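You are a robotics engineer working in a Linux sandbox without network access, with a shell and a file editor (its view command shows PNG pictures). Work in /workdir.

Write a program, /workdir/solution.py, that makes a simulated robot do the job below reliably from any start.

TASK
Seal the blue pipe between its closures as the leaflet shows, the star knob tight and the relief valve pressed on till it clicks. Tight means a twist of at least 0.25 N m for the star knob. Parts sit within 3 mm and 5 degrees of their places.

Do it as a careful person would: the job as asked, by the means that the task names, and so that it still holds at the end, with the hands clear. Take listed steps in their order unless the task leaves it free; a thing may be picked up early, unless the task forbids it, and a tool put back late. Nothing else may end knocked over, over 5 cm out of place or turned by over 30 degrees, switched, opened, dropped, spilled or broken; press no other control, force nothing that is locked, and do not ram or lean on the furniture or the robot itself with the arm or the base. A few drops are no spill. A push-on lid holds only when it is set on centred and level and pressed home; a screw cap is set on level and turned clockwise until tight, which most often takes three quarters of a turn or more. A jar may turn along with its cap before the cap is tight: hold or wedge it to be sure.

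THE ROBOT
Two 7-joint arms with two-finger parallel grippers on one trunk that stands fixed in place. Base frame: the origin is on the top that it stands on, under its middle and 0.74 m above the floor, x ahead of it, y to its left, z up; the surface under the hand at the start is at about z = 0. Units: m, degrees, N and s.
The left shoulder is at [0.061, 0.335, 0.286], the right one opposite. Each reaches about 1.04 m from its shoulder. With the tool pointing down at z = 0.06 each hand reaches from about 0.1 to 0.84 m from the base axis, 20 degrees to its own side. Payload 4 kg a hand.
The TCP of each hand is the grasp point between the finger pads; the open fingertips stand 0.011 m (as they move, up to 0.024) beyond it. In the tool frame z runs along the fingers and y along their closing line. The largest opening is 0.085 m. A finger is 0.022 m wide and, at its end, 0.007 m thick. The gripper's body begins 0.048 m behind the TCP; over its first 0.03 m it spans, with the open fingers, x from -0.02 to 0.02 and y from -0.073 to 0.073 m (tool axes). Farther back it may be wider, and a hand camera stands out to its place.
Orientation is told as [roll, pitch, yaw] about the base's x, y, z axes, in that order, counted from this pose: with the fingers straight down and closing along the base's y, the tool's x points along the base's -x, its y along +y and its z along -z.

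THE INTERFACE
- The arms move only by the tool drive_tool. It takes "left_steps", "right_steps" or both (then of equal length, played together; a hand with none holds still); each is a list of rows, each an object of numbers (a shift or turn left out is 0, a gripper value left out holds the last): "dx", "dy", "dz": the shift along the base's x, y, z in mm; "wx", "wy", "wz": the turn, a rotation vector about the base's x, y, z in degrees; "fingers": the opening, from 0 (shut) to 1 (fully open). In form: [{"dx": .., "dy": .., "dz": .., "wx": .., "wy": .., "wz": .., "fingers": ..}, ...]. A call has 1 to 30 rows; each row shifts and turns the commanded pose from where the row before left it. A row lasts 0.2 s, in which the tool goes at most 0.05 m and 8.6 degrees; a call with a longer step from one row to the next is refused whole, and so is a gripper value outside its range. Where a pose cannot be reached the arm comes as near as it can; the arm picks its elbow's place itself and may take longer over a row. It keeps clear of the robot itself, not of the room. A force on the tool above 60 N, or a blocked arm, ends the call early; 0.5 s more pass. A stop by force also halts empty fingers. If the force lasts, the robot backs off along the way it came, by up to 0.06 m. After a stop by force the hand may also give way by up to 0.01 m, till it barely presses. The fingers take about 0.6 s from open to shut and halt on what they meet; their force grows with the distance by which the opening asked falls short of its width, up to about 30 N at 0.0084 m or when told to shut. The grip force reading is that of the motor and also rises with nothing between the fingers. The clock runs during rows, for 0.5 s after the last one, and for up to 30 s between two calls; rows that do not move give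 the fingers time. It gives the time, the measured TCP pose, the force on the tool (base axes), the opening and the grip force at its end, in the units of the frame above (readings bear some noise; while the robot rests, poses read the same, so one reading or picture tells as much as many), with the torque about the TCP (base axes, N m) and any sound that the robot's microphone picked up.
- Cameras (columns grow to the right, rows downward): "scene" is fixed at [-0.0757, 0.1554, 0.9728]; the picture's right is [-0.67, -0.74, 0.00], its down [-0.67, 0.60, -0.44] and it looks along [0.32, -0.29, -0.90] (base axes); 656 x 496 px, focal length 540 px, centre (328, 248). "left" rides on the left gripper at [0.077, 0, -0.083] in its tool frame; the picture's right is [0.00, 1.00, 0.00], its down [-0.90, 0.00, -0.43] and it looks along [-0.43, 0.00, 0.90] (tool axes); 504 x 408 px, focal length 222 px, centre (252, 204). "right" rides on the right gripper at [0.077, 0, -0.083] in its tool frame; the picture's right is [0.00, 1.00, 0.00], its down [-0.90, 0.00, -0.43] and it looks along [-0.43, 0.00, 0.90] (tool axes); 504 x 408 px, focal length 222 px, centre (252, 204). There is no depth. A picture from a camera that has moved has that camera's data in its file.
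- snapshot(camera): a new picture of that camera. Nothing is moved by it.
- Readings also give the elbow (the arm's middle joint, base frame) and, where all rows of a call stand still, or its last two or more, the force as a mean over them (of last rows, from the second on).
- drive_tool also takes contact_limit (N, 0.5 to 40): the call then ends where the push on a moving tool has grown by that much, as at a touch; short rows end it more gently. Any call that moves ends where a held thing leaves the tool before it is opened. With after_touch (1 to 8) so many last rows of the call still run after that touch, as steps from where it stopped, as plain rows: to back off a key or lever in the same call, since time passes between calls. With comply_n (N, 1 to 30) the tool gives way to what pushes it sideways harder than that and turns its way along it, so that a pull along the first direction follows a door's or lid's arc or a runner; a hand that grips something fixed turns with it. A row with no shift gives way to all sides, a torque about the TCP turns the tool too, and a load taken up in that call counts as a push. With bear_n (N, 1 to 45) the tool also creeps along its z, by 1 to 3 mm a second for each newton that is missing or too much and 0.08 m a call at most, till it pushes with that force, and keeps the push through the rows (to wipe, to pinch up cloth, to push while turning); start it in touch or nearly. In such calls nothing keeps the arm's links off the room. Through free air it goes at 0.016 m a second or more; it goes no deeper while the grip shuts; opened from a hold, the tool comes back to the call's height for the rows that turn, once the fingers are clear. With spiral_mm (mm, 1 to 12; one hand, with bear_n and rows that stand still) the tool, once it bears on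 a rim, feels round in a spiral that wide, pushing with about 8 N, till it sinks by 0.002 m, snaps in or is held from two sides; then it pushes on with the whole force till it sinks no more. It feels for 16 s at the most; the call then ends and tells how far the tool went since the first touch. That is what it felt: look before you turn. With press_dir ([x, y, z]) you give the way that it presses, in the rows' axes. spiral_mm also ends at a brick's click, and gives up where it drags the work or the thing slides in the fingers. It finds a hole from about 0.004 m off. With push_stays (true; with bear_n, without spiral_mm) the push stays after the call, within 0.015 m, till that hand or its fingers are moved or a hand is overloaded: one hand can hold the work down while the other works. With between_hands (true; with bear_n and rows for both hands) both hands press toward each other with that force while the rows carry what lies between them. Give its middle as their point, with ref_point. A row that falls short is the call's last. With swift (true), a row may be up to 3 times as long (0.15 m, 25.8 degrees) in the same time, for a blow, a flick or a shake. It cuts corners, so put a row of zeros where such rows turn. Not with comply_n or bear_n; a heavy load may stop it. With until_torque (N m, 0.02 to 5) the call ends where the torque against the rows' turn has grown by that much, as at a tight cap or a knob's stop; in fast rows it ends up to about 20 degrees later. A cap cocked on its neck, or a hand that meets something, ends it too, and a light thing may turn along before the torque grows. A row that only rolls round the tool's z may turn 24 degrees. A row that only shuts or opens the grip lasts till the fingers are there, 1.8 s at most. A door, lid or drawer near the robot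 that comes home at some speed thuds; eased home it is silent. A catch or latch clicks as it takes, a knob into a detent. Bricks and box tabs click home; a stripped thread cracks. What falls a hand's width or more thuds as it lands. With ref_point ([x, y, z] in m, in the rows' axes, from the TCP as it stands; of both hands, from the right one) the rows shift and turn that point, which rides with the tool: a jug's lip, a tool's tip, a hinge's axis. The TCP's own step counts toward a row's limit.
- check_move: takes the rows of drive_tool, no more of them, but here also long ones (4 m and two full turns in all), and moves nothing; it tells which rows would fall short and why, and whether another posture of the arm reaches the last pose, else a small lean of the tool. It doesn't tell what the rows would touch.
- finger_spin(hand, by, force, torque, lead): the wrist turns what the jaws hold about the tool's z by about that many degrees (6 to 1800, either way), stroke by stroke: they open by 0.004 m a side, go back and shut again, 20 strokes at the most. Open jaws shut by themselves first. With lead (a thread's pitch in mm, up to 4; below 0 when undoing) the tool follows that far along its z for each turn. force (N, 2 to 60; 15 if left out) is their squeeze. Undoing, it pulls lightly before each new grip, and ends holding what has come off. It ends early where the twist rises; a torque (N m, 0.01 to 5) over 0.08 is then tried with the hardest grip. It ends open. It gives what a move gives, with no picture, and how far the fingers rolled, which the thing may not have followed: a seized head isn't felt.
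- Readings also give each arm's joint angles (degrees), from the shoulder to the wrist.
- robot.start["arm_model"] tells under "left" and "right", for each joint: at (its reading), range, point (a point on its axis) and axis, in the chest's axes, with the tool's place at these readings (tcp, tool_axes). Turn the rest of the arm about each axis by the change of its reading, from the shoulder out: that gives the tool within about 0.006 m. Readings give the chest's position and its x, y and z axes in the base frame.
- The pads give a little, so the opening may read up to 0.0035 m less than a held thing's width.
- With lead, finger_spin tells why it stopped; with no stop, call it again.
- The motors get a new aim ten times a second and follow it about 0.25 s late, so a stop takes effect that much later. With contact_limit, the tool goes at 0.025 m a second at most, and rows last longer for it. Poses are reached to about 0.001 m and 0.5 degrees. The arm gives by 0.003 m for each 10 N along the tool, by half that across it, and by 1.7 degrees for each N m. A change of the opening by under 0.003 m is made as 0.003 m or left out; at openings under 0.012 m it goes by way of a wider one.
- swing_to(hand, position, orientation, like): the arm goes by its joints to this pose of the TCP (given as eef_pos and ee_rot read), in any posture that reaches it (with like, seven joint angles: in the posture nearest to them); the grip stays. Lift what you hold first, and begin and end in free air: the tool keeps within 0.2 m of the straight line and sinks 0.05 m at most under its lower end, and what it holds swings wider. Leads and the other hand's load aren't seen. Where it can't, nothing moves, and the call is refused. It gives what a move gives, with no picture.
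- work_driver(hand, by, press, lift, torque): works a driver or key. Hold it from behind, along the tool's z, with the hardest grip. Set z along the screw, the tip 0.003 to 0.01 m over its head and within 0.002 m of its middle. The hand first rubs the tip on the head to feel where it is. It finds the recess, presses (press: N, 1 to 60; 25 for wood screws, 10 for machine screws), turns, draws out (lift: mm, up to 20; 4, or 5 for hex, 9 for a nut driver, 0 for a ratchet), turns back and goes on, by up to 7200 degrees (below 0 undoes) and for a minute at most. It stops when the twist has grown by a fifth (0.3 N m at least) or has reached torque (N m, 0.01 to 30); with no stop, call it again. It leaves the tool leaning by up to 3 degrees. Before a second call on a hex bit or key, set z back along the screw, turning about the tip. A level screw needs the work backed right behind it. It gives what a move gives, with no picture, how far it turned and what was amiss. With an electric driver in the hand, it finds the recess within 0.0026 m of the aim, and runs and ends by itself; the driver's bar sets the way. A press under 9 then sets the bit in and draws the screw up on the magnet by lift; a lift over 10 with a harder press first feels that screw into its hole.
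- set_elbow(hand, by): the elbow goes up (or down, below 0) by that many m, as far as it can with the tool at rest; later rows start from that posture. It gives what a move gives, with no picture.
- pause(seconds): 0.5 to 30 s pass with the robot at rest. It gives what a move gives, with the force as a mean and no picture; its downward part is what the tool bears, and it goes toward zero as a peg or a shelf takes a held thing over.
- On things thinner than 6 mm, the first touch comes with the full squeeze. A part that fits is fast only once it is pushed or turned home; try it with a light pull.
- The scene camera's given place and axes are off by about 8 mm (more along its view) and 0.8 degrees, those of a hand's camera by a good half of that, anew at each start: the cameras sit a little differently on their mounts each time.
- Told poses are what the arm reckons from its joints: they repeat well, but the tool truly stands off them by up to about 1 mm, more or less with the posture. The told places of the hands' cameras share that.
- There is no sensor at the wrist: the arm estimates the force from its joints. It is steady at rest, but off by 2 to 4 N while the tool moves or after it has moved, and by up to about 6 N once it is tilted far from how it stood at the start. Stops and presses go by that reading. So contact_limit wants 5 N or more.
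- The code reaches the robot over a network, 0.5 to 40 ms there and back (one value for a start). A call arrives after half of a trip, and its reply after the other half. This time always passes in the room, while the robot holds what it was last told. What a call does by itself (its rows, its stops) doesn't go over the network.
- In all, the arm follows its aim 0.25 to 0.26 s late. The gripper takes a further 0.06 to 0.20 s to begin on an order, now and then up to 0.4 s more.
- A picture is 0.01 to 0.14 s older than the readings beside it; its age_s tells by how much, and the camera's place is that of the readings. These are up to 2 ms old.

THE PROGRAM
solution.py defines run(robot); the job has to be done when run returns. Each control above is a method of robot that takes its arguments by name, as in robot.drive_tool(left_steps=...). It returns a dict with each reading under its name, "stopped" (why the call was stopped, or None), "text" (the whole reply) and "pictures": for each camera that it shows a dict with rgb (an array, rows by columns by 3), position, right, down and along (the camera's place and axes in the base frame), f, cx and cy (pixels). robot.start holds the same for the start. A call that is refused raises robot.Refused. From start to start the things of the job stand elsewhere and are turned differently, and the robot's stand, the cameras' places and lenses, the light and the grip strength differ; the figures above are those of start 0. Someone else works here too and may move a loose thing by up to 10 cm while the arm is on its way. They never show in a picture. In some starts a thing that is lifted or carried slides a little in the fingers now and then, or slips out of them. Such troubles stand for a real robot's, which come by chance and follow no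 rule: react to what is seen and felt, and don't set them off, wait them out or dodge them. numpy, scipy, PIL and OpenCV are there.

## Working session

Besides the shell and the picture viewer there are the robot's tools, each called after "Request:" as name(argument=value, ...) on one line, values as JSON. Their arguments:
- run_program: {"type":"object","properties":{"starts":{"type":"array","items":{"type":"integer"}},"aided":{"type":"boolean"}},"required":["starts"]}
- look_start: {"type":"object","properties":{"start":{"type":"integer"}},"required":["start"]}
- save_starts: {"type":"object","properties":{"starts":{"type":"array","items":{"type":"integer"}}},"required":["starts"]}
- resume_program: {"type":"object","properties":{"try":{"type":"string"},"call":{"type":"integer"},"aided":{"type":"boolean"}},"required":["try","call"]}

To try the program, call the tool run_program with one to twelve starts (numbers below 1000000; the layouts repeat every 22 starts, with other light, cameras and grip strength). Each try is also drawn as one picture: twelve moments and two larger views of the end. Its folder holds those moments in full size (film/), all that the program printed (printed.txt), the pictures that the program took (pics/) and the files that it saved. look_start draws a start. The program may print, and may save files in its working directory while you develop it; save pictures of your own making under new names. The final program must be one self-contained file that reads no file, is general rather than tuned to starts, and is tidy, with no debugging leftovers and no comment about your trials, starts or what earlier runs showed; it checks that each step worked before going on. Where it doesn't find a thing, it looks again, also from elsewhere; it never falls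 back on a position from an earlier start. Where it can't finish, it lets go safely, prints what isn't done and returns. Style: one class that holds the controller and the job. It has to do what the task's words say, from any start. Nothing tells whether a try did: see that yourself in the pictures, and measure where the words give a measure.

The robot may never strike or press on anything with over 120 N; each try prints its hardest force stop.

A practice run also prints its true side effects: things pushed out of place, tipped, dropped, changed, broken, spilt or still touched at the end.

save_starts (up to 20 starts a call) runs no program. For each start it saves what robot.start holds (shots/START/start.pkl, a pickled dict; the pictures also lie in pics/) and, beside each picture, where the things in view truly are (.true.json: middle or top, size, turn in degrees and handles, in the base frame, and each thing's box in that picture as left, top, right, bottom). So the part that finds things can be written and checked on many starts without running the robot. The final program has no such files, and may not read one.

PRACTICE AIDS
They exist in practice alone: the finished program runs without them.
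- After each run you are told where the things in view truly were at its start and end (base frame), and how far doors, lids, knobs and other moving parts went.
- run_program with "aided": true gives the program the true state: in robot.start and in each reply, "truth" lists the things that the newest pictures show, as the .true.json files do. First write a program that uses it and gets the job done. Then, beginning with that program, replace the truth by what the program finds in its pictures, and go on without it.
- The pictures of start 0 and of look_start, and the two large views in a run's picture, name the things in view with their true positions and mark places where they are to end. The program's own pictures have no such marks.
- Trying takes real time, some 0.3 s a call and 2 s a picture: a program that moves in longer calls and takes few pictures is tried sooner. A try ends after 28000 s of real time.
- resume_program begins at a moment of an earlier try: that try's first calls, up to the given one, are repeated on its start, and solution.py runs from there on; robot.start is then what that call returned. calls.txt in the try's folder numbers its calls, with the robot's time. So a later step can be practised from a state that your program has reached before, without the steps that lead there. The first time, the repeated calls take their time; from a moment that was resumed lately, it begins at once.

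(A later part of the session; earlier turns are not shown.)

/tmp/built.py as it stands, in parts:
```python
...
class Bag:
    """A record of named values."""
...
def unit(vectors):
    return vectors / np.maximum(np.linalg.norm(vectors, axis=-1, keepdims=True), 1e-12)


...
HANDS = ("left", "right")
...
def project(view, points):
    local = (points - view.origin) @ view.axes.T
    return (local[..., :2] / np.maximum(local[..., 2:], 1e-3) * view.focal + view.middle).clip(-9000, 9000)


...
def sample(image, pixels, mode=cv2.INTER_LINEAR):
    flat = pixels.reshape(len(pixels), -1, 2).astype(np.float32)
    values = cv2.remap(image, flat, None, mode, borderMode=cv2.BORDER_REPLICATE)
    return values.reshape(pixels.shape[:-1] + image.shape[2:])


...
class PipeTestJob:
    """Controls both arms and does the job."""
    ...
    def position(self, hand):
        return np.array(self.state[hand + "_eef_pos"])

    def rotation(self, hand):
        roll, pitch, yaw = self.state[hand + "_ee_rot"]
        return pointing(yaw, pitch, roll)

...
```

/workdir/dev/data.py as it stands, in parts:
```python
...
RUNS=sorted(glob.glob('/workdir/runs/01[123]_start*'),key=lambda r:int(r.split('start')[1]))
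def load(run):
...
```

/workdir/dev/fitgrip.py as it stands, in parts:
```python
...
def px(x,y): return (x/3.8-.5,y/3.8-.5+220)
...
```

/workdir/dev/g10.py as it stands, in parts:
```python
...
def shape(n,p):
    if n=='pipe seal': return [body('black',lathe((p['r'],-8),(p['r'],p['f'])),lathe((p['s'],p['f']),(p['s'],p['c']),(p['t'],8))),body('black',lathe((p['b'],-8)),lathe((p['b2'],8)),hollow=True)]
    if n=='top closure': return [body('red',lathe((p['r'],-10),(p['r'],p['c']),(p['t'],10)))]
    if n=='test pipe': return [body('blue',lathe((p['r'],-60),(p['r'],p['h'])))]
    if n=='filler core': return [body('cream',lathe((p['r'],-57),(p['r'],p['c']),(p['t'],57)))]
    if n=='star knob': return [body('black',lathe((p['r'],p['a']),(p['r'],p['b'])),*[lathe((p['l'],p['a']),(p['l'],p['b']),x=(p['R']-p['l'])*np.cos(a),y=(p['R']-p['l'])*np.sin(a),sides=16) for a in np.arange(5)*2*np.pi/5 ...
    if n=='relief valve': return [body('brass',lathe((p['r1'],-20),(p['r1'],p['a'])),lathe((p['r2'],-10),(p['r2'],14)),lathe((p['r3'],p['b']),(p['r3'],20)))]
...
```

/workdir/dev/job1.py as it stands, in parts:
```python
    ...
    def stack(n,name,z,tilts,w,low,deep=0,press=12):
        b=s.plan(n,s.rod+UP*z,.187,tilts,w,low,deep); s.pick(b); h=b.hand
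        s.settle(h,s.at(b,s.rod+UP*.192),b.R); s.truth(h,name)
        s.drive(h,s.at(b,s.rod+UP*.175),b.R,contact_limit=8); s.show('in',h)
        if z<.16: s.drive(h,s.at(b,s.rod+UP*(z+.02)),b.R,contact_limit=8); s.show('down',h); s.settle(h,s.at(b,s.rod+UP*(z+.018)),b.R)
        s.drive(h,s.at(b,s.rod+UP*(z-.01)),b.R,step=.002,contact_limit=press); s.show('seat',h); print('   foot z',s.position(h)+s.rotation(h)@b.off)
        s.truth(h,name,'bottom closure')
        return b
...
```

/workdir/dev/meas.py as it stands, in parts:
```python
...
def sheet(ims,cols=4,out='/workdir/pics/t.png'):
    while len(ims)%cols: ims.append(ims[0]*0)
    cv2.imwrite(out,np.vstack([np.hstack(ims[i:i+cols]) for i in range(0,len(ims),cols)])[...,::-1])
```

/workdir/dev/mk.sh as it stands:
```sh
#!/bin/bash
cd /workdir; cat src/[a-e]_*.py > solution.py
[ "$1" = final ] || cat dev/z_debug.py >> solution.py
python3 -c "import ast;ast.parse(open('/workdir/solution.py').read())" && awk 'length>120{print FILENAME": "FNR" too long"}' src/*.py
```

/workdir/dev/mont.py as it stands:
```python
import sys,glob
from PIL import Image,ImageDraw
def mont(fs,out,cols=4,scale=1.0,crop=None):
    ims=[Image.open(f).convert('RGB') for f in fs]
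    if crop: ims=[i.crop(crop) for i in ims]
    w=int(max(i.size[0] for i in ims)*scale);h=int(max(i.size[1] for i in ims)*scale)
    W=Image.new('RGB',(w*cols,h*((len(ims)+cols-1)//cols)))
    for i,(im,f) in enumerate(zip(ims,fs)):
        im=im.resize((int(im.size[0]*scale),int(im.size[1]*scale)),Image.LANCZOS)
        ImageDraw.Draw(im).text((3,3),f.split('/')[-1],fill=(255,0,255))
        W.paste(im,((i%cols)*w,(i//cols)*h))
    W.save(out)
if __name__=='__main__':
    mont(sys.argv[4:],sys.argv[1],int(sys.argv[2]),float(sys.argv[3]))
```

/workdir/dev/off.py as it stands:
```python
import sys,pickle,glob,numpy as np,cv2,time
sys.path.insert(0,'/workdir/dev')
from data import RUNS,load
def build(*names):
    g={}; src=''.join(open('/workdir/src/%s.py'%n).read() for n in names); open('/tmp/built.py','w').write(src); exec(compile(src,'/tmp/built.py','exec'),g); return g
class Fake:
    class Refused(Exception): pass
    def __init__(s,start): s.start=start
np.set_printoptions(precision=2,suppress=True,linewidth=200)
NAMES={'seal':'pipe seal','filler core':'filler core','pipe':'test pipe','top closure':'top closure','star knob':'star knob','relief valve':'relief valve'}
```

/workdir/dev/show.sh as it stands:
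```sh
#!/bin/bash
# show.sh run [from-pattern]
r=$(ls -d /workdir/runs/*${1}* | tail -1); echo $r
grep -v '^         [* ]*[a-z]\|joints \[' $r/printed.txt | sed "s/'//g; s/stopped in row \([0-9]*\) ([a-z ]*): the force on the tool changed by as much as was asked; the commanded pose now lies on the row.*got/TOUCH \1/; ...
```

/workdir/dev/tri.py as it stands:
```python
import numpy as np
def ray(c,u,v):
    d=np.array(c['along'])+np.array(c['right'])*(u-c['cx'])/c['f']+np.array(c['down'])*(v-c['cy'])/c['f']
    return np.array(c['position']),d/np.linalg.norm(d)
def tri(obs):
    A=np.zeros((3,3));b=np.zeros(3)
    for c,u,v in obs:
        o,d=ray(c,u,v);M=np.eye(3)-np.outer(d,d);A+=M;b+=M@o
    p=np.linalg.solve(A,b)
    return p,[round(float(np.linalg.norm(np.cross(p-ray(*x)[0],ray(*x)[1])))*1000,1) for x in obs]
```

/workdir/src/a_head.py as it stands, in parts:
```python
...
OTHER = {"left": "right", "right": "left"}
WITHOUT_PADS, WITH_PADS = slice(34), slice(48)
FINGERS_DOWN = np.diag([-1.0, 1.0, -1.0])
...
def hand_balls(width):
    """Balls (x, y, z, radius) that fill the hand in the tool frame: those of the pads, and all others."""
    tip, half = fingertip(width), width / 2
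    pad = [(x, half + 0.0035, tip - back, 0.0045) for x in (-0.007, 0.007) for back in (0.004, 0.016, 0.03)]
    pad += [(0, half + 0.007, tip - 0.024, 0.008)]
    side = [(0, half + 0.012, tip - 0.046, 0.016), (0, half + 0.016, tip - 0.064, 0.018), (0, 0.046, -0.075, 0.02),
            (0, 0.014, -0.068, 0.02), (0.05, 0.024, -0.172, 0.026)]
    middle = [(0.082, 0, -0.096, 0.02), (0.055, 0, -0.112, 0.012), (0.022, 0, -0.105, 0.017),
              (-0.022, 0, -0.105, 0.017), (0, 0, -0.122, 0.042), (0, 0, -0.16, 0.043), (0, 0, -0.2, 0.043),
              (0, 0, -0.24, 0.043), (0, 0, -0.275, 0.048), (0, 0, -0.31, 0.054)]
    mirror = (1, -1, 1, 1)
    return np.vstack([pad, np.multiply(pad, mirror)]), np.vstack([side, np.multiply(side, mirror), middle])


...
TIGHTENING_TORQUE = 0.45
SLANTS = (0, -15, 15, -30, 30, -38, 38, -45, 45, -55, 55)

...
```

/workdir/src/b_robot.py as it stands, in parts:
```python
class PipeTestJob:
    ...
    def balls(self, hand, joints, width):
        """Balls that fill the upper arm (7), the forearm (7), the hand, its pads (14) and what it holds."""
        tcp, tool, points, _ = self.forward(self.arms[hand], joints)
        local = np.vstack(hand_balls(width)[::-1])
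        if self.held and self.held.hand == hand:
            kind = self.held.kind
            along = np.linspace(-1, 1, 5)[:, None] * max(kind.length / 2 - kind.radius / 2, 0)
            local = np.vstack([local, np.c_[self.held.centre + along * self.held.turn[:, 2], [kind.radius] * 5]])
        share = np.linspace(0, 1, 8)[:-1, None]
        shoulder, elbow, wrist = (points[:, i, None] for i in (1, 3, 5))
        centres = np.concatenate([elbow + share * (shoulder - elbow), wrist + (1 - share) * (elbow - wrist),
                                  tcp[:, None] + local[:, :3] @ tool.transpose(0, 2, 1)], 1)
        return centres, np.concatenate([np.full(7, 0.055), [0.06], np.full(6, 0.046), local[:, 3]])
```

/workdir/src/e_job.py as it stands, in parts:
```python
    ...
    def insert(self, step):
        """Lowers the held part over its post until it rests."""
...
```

```bash
cd /workdir; dev/show.sh 016 'LOOK 9' | head -32; grep -n "in t\|down t\|seat t\|grip t" runs/007_start6/printed.txt | head -5 | cut -c1-300; ls runs/016_start8/film
```

```text
/workdir/runs/016_start8
 LOOK 9 right 0.1s plate q0.86 s0.18 u8.2 [ 265.4 -131.2] yaw-153.6 e[ 0.4 0.8 -0.5] | HELD q[0.9, 0.45] s0.84 d[-0.6 -0.1 1. ] r[-0.1 0.3 0.1] e[-1.3 0.7 -0.9]
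 39.5 r swing_to dev0 -> [227.1 6.1 281.6] [0.0, -29.8, 164.7] F [-1.3, 2.1, -2.3] w 28.1 2.1 
 42.2 r swing_to dev3 -> [258. -79.2 279.6] [-2.2, -24.2, -149.1] F [-1.1, 2.0, -0.4] w 28.1 2.7 
 43.6 r swing_to dev1 -> [ 271.4 -105.8 280.7] [-1.8, -24.6, -131.2] F [-0.9, 1.4, 0.3] w 28.1 2.4 
 45.6 r swing_to dev1 -> [ 285.4 -116.6 269.5] [0.0, -29.9, -90.1] F [-0.5, 0.6, 0.7] w 28.1 2.1 
 LOOK 10 right 0.2s plate q0.78 s0.87 u1.6 [ 265.4 -131.4] yaw-153.8 e[ 0.4 0.6 -0.5] | HELD q[0.94, 0.94] s0.85 d[-0.9 -0.2 1.4] r[-0.1 -0.1 0.1] e[ 0.2 -1.5 -1. ]
 46.7 r drive 2x{dx: -0.12, dy: -0.32, dz: -19.91, wx: -0.05} -> [ 284.8 -117.3 229.7] [-0.1, -30.1, -90.2] F [-1.1, 0.5, 0.6] w 28.1 2.3 
 LOOK 11 right 0.2s plate q0.77 s0.88 u1.5 [ 265. -131.7] yaw-153.7 e[ 0. 0.3 -0.5] | HELD q[0.89, 0.89] s0.85 d[-0.9 -0.2 1.5] r[-0.1 -0.3 0.1] e[-0.4 -1.3 -0.8]
 53.5 r drive 30x{dy: -0.01, dz: -5.17} {contact_limit: 8} -> [ 285.7 -117.1 89.8] [0.0, -30.0, -90.2] F [0.6, 0.4, 1.4] w 31.2 15.3 ["TOUCH 29"]
 foot 55.1 (rest 20.0)
 54.7 r drive 3x{dz: 4.0} -> [ 284.9 -117. 101.8] [0.0, -29.9, -90.2] F [0.3, 0.0, -1.4] w 31.2 15.1 
 LOOK 12 right 0.1s plate q0.75 s0.75 u1.3 [ 265.3 -132. ] yaw-153.7 e[ 0.3 0. -0.5] | HELD q[0.84, 0.84] s0.83 d[-0.7 -0.2 0.8] r[ 0. -0.1 -0. ] e[-0.3 -1.4 -0.3]
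 56.2 r drive 6x{dx: 0.03, dy: -0.13, dz: -4.52, wx: -0.02} {contact_limit: 8} -> [ 285.2 -117.6 90.1] [0.1, -30.2, -90.3] F [0.4, 1.6, 1.4] w 31.2 16.0 ["TOUCH 5"]
 foot 55.4 (rest 20.0)
 57.4 r drive 3x{dz: 4.0} -> [ 284.9 -117.3 102.1] [0.1, -30.1, -90.3] F [0.2, 0.7, -1.8] w 31.2 15.6 
 LOOK 13 right 0.2s plate q0.69 s0.76 u1.3 [ 265.1 -132.1] yaw-153.7 e[ 0.1 -0.1 -0.5] | HELD q[0.85, 0.85] s0.83 d[-0.6 -0.2 0.8] r[ 0. 0.1 -0. ] e[-0.3 -0.8 -1. ]
 59.0 r drive 6x{dx: -0.01, dy: -0.09, dz: -4.57, wx: 0.02, wy: 0.01} {contact_limit: 8} -> [ 285. -117.9 89.8] [0.1, -30.2, -90.3] F [0.7, 1.1, 1.1] w 31.2 15.6 ["TOUCH 5"]
 foot 55.1 (rest 20.0)
 60.1 r drive 3x{dz: 4.0} -> [ 285. -117.5 101.9] [0.1, -30.1, -90.3] F [0.6, 0.3, -2.3] w 31.2 15.5 
 LOOK 14 right 0.1s plate q0.70 s0.76 u1.3 [ 265.1 -132.1] yaw-153.7 e[ 0.1 -0.1 -0.5] | HELD q[0.85, 0.85] s0.83 d[-0.7 -0.2 0.8] r[ 0. 0. -0.] e[-0.2 -1. -0.2]
 61.7 r drive 6x{dx: -0.02, dy: -0.06, dz: -4.54, wx: 0.02, wy: 0.01} {contact_limit: 8} -> [ 284.9 -118. 90. ] [0.1, -30.2, -90.3] F [0.1, 1.5, 2.7] w 31.2 15.7 ["TOUCH 4"]
 foot 55.3 (rest 20.0)
 62.8 r drive 3x{dz: 4.0} -> [ 285.1 -117.9 102.3] [0.1, -30.1, -90.3] F [1.5, 1.0, -0.5] w 31.2 15.6 
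Setback: the lower seal does not go into its place
 63.5 l drive 1x{fingers: 1.0} -> [373.1 328.9 369. ] [-0.2, 0.0, 78.0] F [0.8, -0.7, 0.0] w 85.1 0.0 
 65.8 r drive 9x{dz: 19.98} -> [ 285.1 -118.1 282. ] [0.1, -30.1, -90.3] F [0.8, 2.4, -1.5] w 31.2 15.4 
STEP lower seal 65.8
 66.7 r swing_to dev1 -> [ 284.7 -117.8 269. ] [0.1, -30.2, -90.3] F [0.4, 1.7, 1.4] w 31.2 15.6 
 LOOK 15 right 0.2s plate q0.77 s0.87 u1.6 [ 265.2 -132. ] yaw-153.8 e[ 0.2 -0. -0.5] | HELD q[0.96, 0.96] s0.83 d[-0.7 -0.1 0.9] r[ 0. 0.5 -0. ] e[-0.4 -1.4 -1.1]
 67.8 r drive 2x{dx: 0.11, dy: -0.01, dz: -19.66, wx: 0.1, wy: 0.04} -> [ 284.6 -118.3 229.5] [0.2, -29.9, -89.9] F [0.6, 1.1, 1.3] w 31.2 15.3 
 68.5 r drive 1x{dx: 0.32, dy: 0.48, dz: 0.18, wx: -0.1, wy: 0.17, wz: -0.45} -> [ 285.3 -117.1 230.7] [-0.4, -29.6, -90.1] F [0.3, 1.1, -0.8] w 31.2 15.6 
4:grip t 18.8 [0.0452, 0.136, 0.0347] [-0.3, -30.1, -149.8] F [1.6, -0.6, 4.2] T [-0.02, 0.01, -0.08] w 0.018 33.7 []
9:in t 29.1 [0.1894, 0.1037, 0.2101] [-0.4, -30.2, -164.6] F [0.6, -0.4, 1.3] T [0.11, 0.09, 0.13] w 0.0308 33.7 []
10:down t 34.9 [0.1895, 0.1032, 0.0893] [-0.7, -30.2, -164.5] F [1.2, 1.0, 1.9] T [-0.14, 0.14, 0.02] w 0.0312 34.1 ["stopped in row 5 (right hand): the force on the tool changed by as much as was asked; the commanded pose now lies on the row's line, as far along as the tool got"]
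12:seat t 38.7 [0.1911, 0.1045, 0.0698] [-0.6, -30.4, -164.4] F [-0.3, 0.5, 1.2] T [0.09, -0.18, 0.09] w 0.0312 33.8 ["stopped in row 5 (right hand): the force on the tool changed by as much as was asked; the commanded pose now lies on the row's line, as far along as the tool got"]
20:grip t 54.9 [0.2529, 0.2904, 0.1321] [0.4, -30.1, 149.9] F [0.2, 0.2, -1.0] T [0.22, -0.03, 0.02] w 0.0209 34.3 []
00_0s.png
01_13s.png
02_14s.png
03_27s.png
04_40s.png
05_46s.png
06_59s.png
07_66s.png
08_81s.png
09_98s.png
10_103s.png
11_110s.png
```

View /workdir/runs/016_start8/film.png

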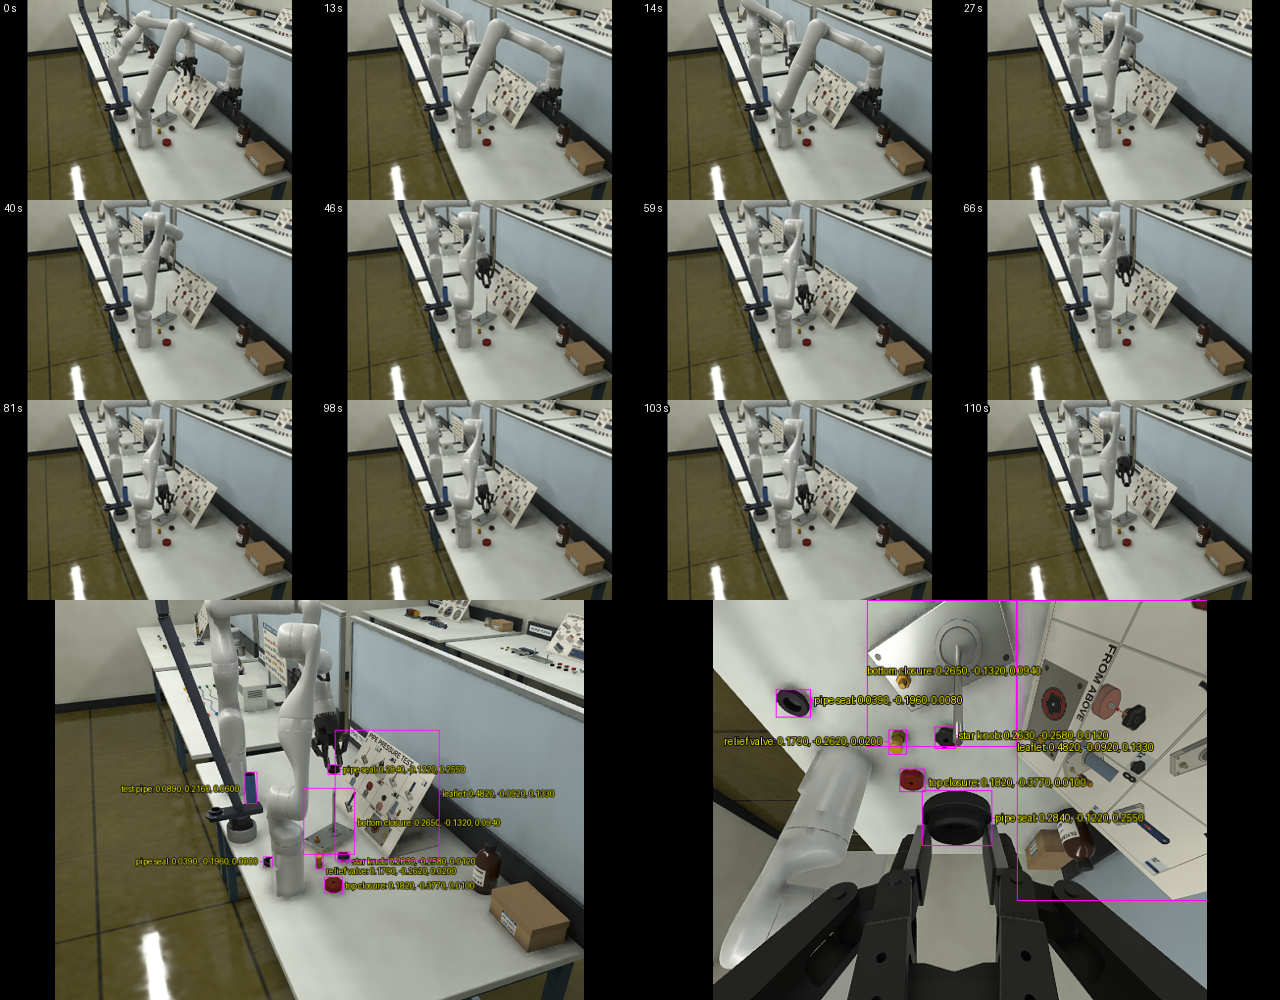

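```bash
cd /workdir; sed -n 1,32p runs/007_start6/printed.txt | cut -c1-260; grep -n "" runs/016_start8/calls.txt | sed -n 30,42p | cut -c1-200; python3 - <<'E'
import sys; sys.path.insert(0,'/workdir/dev')
from mont import mont
import glob
fs=sorted(glob.glob('/workdir/runs/016_start8/pics/*_right.png'))
mont([fs[7],fs[8],'/workdir/runs/016_start8/film/06_59s.png'],'/workdir/pics/t.png',3,1)
E
```

```text
plan low right -30 tot 9.409271049209277 pick 0.0281310174561775 0.048612406793174634 [ 61.618  58.689 -29.723  82.142   1.904  62.368 -53.678] place 0.016844617799928383 0.10544189577247082 [ 42.832  56.515 -30.499  83.605   2.644  64.33  -51.967]
hover t 14.1 [0.0446, 0.135, 0.1023] [0.2, -30.0, -150.2] F [0.2, -0.5, -0.2] T [0.12, -0.01, 0.04] w 0.0504 0.0 []
   settled 2 [-0.211 -0.516 -0.222] [0.225 0.13  0.05 ]
grip t 18.8 [0.0452, 0.136, 0.0347] [-0.3, -30.1, -149.8] F [1.6, -0.6, 4.2] T [-0.02, 0.01, -0.08] w 0.018 33.7 []
lift t 19.9 [0.043, 0.1347, 0.1013] [0.1, -29.9, -150.1] F [-1.4, -0.2, -0.2] T [-0.12, -0.14, 0.14] w 0.018 32.9 []
over t 25.1 [0.1879, 0.1035, 0.2495] [0.0, -29.9, -164.7] F [-0.1, -1.0, -0.3] T [0.24, 0.04, 0.03] w 0.018 33.5 []
   settled 2 [ 0.471 -0.041 -0.2  ] [ 0.251  0.068 -0.301]
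   truth [('pipe seal', [0.185, 0.103, 0.2], 8.0, 0, [0.192, 0.208]), ('pipe seal', [0.145, -0.093, 0.008], -112.0, 180, [0.0, 0.016])]
in t 29.1 [0.1894, 0.1037, 0.2101] [-0.4, -30.2, -164.6] F [0.6, -0.4, 1.3] T [0.11, 0.09, 0.13] w 0.0308 33.7 []
down t 34.9 [0.1895, 0.1032, 0.0893] [-0.7, -30.2, -164.5] F [1.2, 1.0, 1.9] T [-0.14, 0.14, 0.02] w 0.0312 34.1 ["stopped in row 5 (right hand): the force on the tool changed by as much as was asked; the commanded pose now lies on the row's line, as far along
   settled 2 [-0.029 -0.241  0.4  ] [ 0.026 -0.096  0.25 ]
seat t 38.7 [0.1911, 0.1045, 0.0698] [-0.6, -30.4, -164.4] F [-0.3, 0.5, 1.2] T [0.09, -0.18, 0.09] w 0.0312 33.8 ["stopped in row 5 (right hand): the force on the tool changed by as much as was asked; the commanded pose now lies on the row's line, as far alon
   foot z [0.185 0.103 0.035]
   truth [('bottom closure', [0.193, 0.079, 0.094], -68.0, 0, [0.0, 0.187]), ('pipe seal', [0.186, 0.104, 0.044], 8.0, 5, [0.034, 0.053]), ('pipe seal', [0.145, -0.093, 0.008], -112.0, 180, [0.0, 0.016])]
back t 41.7 [0.1903, 0.1043, 0.2559] [-0.2, -29.9, -164.8] F [0.0, -0.3, -0.2] T [0.03, -0.21, -0.01] w 0.044 0.0 []
   truth [('bottom closure', [0.193, 0.079, 0.094], -68.0, 0, [0.0, 0.187]), ('pipe seal', [0.186, 0.102, 0.03], 6.0, 7, [0.019, 0.042]), ('pipe seal', [0.145, -0.093, 0.008], -112.0, 180, [0.0, 0.016])]
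plan core right -30 tot 9.34308245443637 pick 0.02464196496917019 0.11964097439530105 [ 47.111  58.585 -29.313  57.7    -5.773  65.691 -90.743] place 0.014160081051973843 0.11044537038988567 [ 36.079  45.927 -35.262  87.443  -2.734  65.897 -63.809]
hover t 50.7 [0.2524, 0.2899, 0.2012] [0.4, -30.0, 149.9] F [-0.7, -1.4, 0.9] T [0.16, -0.28, -0.18] w 0.0392 0.1 []
   settled 2 [-0.278  0.371 -0.885] [-0.25  0.26  0.1 ]
grip t 54.9 [0.2529, 0.2904, 0.1321] [0.4, -30.1, 149.9] F [0.2, 0.2, -1.0] T [0.22, -0.03, 0.02] w 0.0209 34.3 []
lift t 56.1 [0.2523, 0.2904, 0.2022] [0.1, -30.0, 149.9] F [1.5, 0.2, -0.4] T [-0.05, 0.19, -0.02] w 0.0209 33.8 []
over t 59.6 [0.1918, 0.1017, 0.3417] [-0.1, -29.9, -179.9] F [1.4, 2.8, -0.7] T [-0.36, 0.21, 0.22] w 0.0209 34.0 []
   settled 2 [0.824 0.117 0.699] [0.087 0.1   0.05 ]
   truth [('filler core', [0.185, 0.102, 0.25], -89.0, 0, [0.193, 0.307])]
in t 63.0 [0.1913, 0.1013, 0.2989] [0.6, -30.1, 179.7] F [1.4, -1.5, 0.5] T [-0.13, -0.12, 0.03] w 0.0209 34.2 []
down t 69.1 [0.1922, 0.1, 0.161] [0.5, -30.3, 179.9] F [1.2, -5.9, 3.5] T [0.01, 0.01, 0.13] w 0.0209 33.6 []
   settled 2 [ 0.224 -0.383 -1.301] [-0.173 -0.1    0.4  ]
seat t 74.2 [0.1923, 0.1001, 0.1439] [0.3, -30.2, -179.9] F [0.5, -2.0, 0.4] T [0.04, -0.04, 0.06] w 0.0209 34.3 ["stopped in row 12 (right hand): the force on the tool changed by as much as was asked; the commanded pose now lies on the row's line, as far alon
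   foot z [0.184 0.1   0.02 ]
   truth [('bottom closure', [0.193, 0.079, 0.094], -68.0, 0, [0.0, 0.187]), ('filler core', [0.185, 0.1, 0.077], -89.0, 0, [0.02, 0.134])]
back t 76.5 [0.1923, 0.1008, 0.2398] [0.3, -30.1, -179.9] F [-0.6, -1.2, -0.8] T [0.07, -0.04, -0.19] w 0.0328 0.0 []
   truth [('bottom closure', [0.193, 0.079, 0.094], -68.0, 0, [0.0, 0.187]), ('filler core', [0.185, 0.1, 0.077], -90.0, 0, [0.02, 0.134])]
30:30 46.7 s snapshot
31:31 53.5 s drive_tool
32:32 54.7 s drive_tool
33:33 54.7 s snapshot
34:34 56.2 s drive_tool
35:35 57.4 s drive_tool
36:36 57.4 s snapshot
37:37 59.0 s drive_tool
38:38 60.1 s drive_tool
39:39 60.1 s snapshot
40:40 61.7 s drive_tool
41:41 62.8 s drive_tool
42:42 63.5 s drive_tool
```

View /workdir/runs/016_start8/film/06_59s.png

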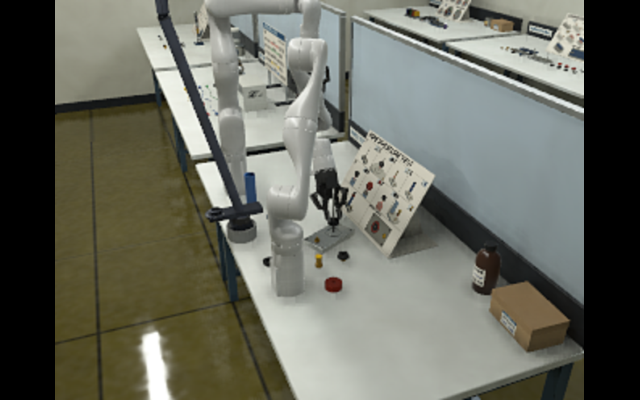

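```bash
cd /workdir/dev; cat > h2.py <<'E'
from off import *
import meas
globals().update(build('a_head','b_robot','c_see','d_move','e_job'))
C=[]
for run in RUNS:
    L=load(run); job=PipeTestJob(Fake(L['start']))
    for e in L['log']:
        job.state=e['state']; p=e['pic']; o=np.array(p['position']); A=np.array([p['right'],p['down'],p['along']])
        v=Bag(origin=o,axes=A,focal=p['f'],middle=np.array([p['cx'],p['cy']])-.5)
        for h in HANDS:
            if h==e['cam']: continue
            R=job.rotation(h); c=job.position(h)+R@[0,0,-.1]; d=np.linalg.norm(c-o); px=project(v,c)
            if 40<px[0]<p['rgb'].shape[1]-40 and 40<px[1]<p['rgb'].shape[0]-40 and (c-o)@A[2]>0:
                s=unit(o-c)@R
                C.append((p['f']/d,s,e,v,h,job.position(h),R))
C=[c for c in C if abs(c[1][1])>.75]
C.sort(key=lambda c:-c[0]); ims=[]
for k,s,e,v,h,t,R in C[:8]:
    print(e['file'],round(k),s)
    X,Z=np.meshgrid(np.linspace(-.13,.13,390),np.linspace(-.23,.03,390)); P=t+np.stack([X,0*X,Z],-1)@R.T
    im=sample(e['pic']['rgb'],project(v,P),cv2.INTER_CUBIC); im=(255*(im/255.)**.55).astype(np.uint8).copy()
    for x,z in[(-52.7,-82),(-37.5,-82),(-63,-101),(0,0),(77,-83)]: cv2.circle(im,(int((x+130)*1.5),int((z+230)*1.5)),3,(255,0,0),-1)
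    ims.append(im)
meas.sheet(ims)
E
python3 h2.py
```

```text
/workdir/runs/011_start3/pics/000_scene.png 1278 [ 0.01 -1.    0.05]
/workdir/runs/012_start10/pics/000_scene.png 543 [-0.26 -0.82 -0.51]
/workdir/runs/012_start8/pics/013_scene.png 415 [ 0.34  0.89 -0.31]
/workdir/runs/012_start10/pics/000_scene.png 411 [-0.18 -0.92 -0.34]
/workdir/runs/012_start8/pics/000_scene.png 380 [ 0.42 -0.84 -0.35]
```

View /workdir/pics/t.png

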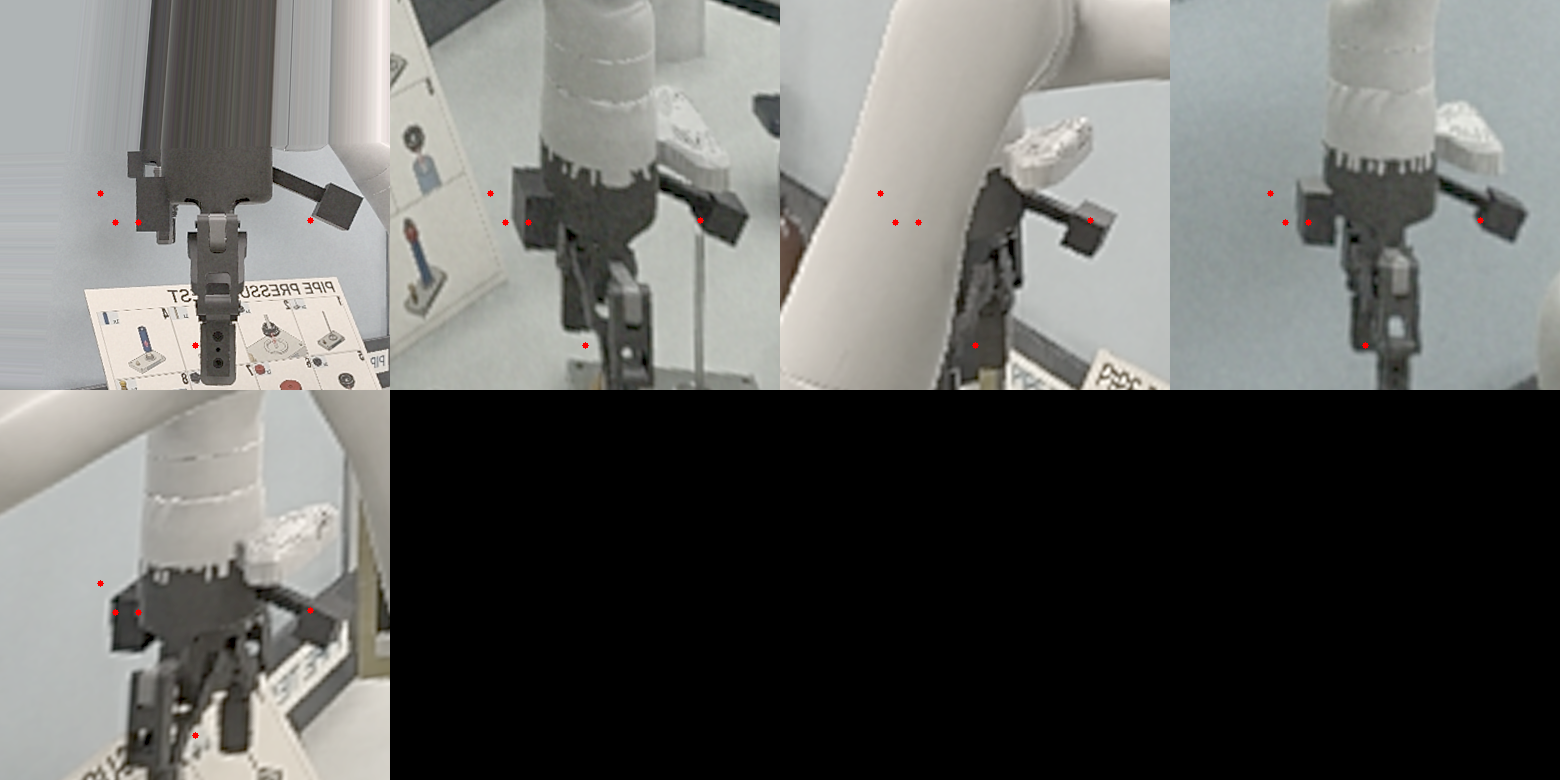

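```bash
cd /workdir/dev; python3 - <<'E'
s=open('h2.py').read()
s=s.replace("C=[c for c in C if abs(c[1][1])>.75]","C=[c for c in C if c[1][0]<-.55]").replace("P=t+np.stack([X,0*X,Z],-1)@R.T","P=t+np.stack([0*X-.05,X,Z],-1)@R.T").replace("[(-52.7,-82),(-37.5,-82),(-63,-101),(0,0),(77,-83)]","[(-20,-82),(20,-82),(-20,-116),(20,-116)]")
open('h3.py','w').write(s)
E
python3 h3.py
```

```text
/workdir/runs/013_start13/pics/010_scene.png 772 [-0.69  0.48 -0.54]
/workdir/runs/012_start10/pics/029_scene.png 435 [-0.84  0.43 -0.34]
```

View /workdir/pics/t.png

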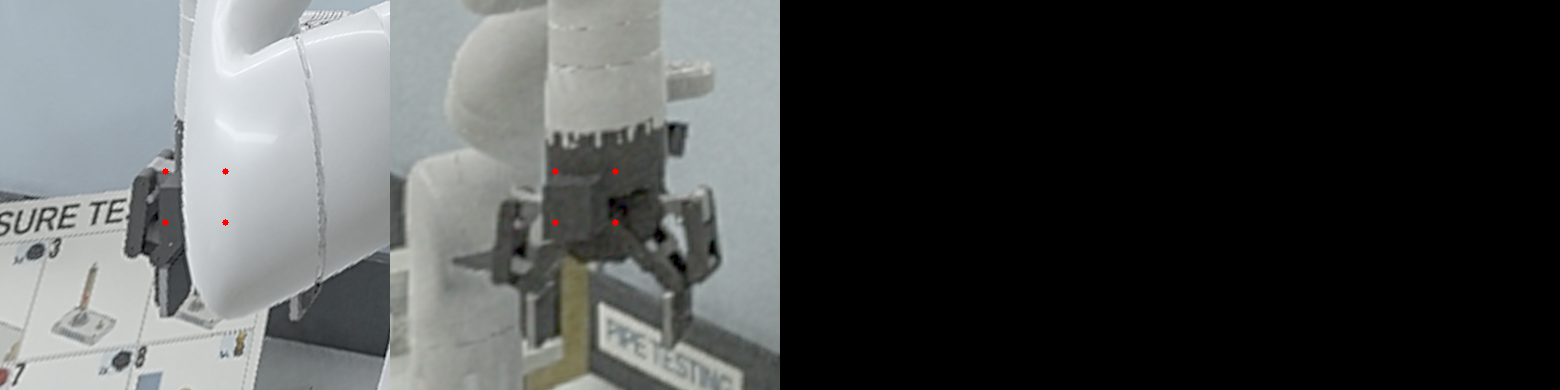

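```bash
cd /workdir; python3 - <<'E'
p='/workdir/src/a_head.py'; s=open(p).read()
s=s.replace("(0, 0.014, -0.068, 0.02), (0.05, 0.024, -0.172, 0.026)]","(0, 0.014, -0.068, 0.02), (0.05, 0.024, -0.172, 0.026), (-0.043, 0.008, -0.091, 0.016),\n            (-0.043, 0.008, -0.107, 0.016)]")
s=s.replace("slice(34), slice(48)","slice(38), slice(52)")
s=s.replace("SLANTS = (0, -15, 15, -30, 30, -38, 38, -45, 45, -55, 55)","SLANTS = (0, -15, 15, -30, 30, -38, 38, -45, 45, -55, 55)")
open(p,'w').write(s)
p='/workdir/src/b_robot.py'; s=open(p).read()
s=s.replace("the forearm (7), the hand, its pads (14)","the forearm (7), the hand (24), its pads (14)")
open(p,'w').write(s)
E
dev/mk.sh
```

```text
(no output)
```

Request:
run_program(starts=[8], aided=true)

```text
start 8: the program ran to its end; ended at 170 s after 109 calls; force stops 0; side effects: pt seal high is still touched; picture: runs/017_start8/film.png
truly, at the start (base frame, m): bottom closure middle [0.265, -0.132, 0.094], turned -154.0 degrees; pipe seal middle [0.223, 0.007, 0.008], turned 155.0 degrees; test pipe middle [0.089, 0.216, 0.06], turned -115.0 degrees; pipe seal middle [0.039, -0.196, 0.008], turned -97.0 degrees; top closure middle [0.182, -0.377, 0.01], turned -54.0 degrees; star knob middle [0.263, -0.258, 0.012], turned -111.0 degrees; relief valve middle [0.179, -0.262, 0.02], turned -86.0 degrees; leaflet middle [0.482, -0.092, 0.133], turned -87.0 degrees; reagent bottle middle [0.59, -0.54, 0.078], turned -105.0 degrees; retain box middle [0.59, -0.72, 0.038], turned -93.0 degrees
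truly, at the end (base frame, m): bottom closure middle [0.265, -0.132, 0.094], turned -154.0 degrees; pipe seal middle [0.285, -0.122, 0.028], turned -87.0 degrees; filler core middle [0.285, -0.122, 0.077], turned -133.0 degrees; test pipe middle [0.285, -0.122, 0.088], turned -85.0 degrees; pipe seal middle [0.039, -0.195, 0.255], turned -99.0 degrees; top closure middle [0.182, -0.377, 0.01], turned -54.0 degrees; star knob middle [0.263, -0.258, 0.012], turned -111.0 degrees; relief valve middle [0.179, -0.262, 0.02], turned -86.0 degrees; leaflet middle [0.482, -0.092, 0.133], turned -87.0 degrees; core peg middle [0.14, 0.079, 0.016], turned -103.0 degrees
-30.0] F [0.4, 0.8, 1.2] w 85.1 0.0 
   LOOK 33 left 0.2s plate q0.74 s0.35 u6.7 [ 265.7 -131.7] yaw-153.6 e[ 0.7  0.3 -0.5]
         *seal[  39. -196.] p180 q0.92 l0.15 u1.1 e[-0.3 -0.2 -0. ] | closure[ 182. -377.] p0 q0.89 l0.15 u2.3 | knob[ 264. -257.] p0 q0.86 l0.15 u1.2 | *valve[ 179. -263.] p0 q0.84 l0.15 u1.8 e[-0.4 -0.8 -0. ] | peg[139.  79.] p0 q0.65 l0.15 u1.8
    154.1 l drive 1x{'fingers': 0.68}  -> [  39.4 -195.6  171.7] [0.0, 0.2, -30.0] F [0.5, 0.7, 1.5] w 58.5 0.0 
    155.3 l drive 3x{'dx': -0.24, 'dy': -0.21, 'dz': -26.65, 'wx': -0.03, 'wy': -0.06}  -> [  38.3 -196.7   91.5] [0.0, -0.2, -30.1] F [0.7, -0.7, 1.0] w 58.5 0.0 
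   LOOK 34 left 0.1s noplate [(0.0, 0.0)]
         closure[ 182. -377.] p0 q0.89 l0.15 u2.3 | knob[ 264. -257.] p0 q0.86 l0.15 u1.2 | *seal[  38. -196.] p180 q0.84 l0.15 u0.8 e[-0.6 -0.1 -0. ] | *valve[ 179. -263.] p0 q0.82 l0.15 u2.0 e[-0.4 -0.7 -0. ] | peg[139.  79.] p0 q0.65 l0.15 u1.8
    158.3 l drive 2x{'dx': 0.06, 'dy': 0.28, 'dz': -29.88, 'wx': 0.05, 'wy': 0.09, 'wz': 0.05} {'contact_limit': 12} -> [  38.3 -196.2   31.7] [0.0, -0.2, -30.0] F [-0.2, -1.0, 1.9] w 58.5 0.1 
   LOOK 35 left 0.1s noplate [(0.0, 0.0)]
         closure[ 182. -377.] p0 q0.89 l0.15 u2.3 | knob[ 264. -257.] p0 q0.86 l0.15 u1.2 | *seal[  38. -196.] p180 q0.81 l0.15 u0.6 e[-0.6 -0.1  0. ] | valve[ 179. -263.] p0 q0.82 l0.15 u2.0 | peg[139.  79.] p0 q0.65 l0.15 u1.8
      joints [ 90.4  47.6  -3.2  89.1   3.7  43.3 114.8]
    159.9 l drive 1x{'fingers': 0.42}  -> [  38.6 -195.3   31.5] [-0.1, -0.2, -30.0] F [0.4, -0.4, 1.0] w 37.2 2.5 ['stopped in row 1 (left hand): the held thing left the tool; the commanded pose is now the measured one']
    163.0 l drive 13x{'dz': 19.02}  -> [  38.4 -194.8  278.5] [-0.2, -0.3, -30.0] F [-0.8, 1.0, 0.4] w 36.9 1.6 
   LOOK 36 left 0.1s plate q0.69 s0.56 u4.2 [ 265.9 -132.1] yaw-153.8 e[ 0.9 -0.1 -0.5] | HELD q[0.89, 0.89] s0.83 d[-0.6 -0.   0.3] r[-0.1  0.3 -0. ] e[ 0.1 -0.3 -0.3]
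Setback: there is no free way for the right arm
    165.8 r drive 1x{'fingers': 0.85}  -> [ 361.7 -247.8  369.4] [0.0, -0.1, 142.1] F [-1.0, 1.6, -0.3] w 72.6 0.1 
STEP upper seal 165.8
Setback: there is no free way for the right arm
    168.2 r drive 1x{'fingers': 1.0}  -> [ 361.7 -247.8  369.4] [0.0, -0.1, 142.1] F [-1.1, 1.5, -0.5] w 85.1 0.1 
STEP upper seal 168.2
Setback: there is no free way for the right arm
    170.5 r drive 1x{'fingers': 1.0}  -> [ 361.7 -247.8  369.4] [0.0, -0.1, 142.1] F [-1.0, 1.5, -0.5] w 85.1 0.1
```

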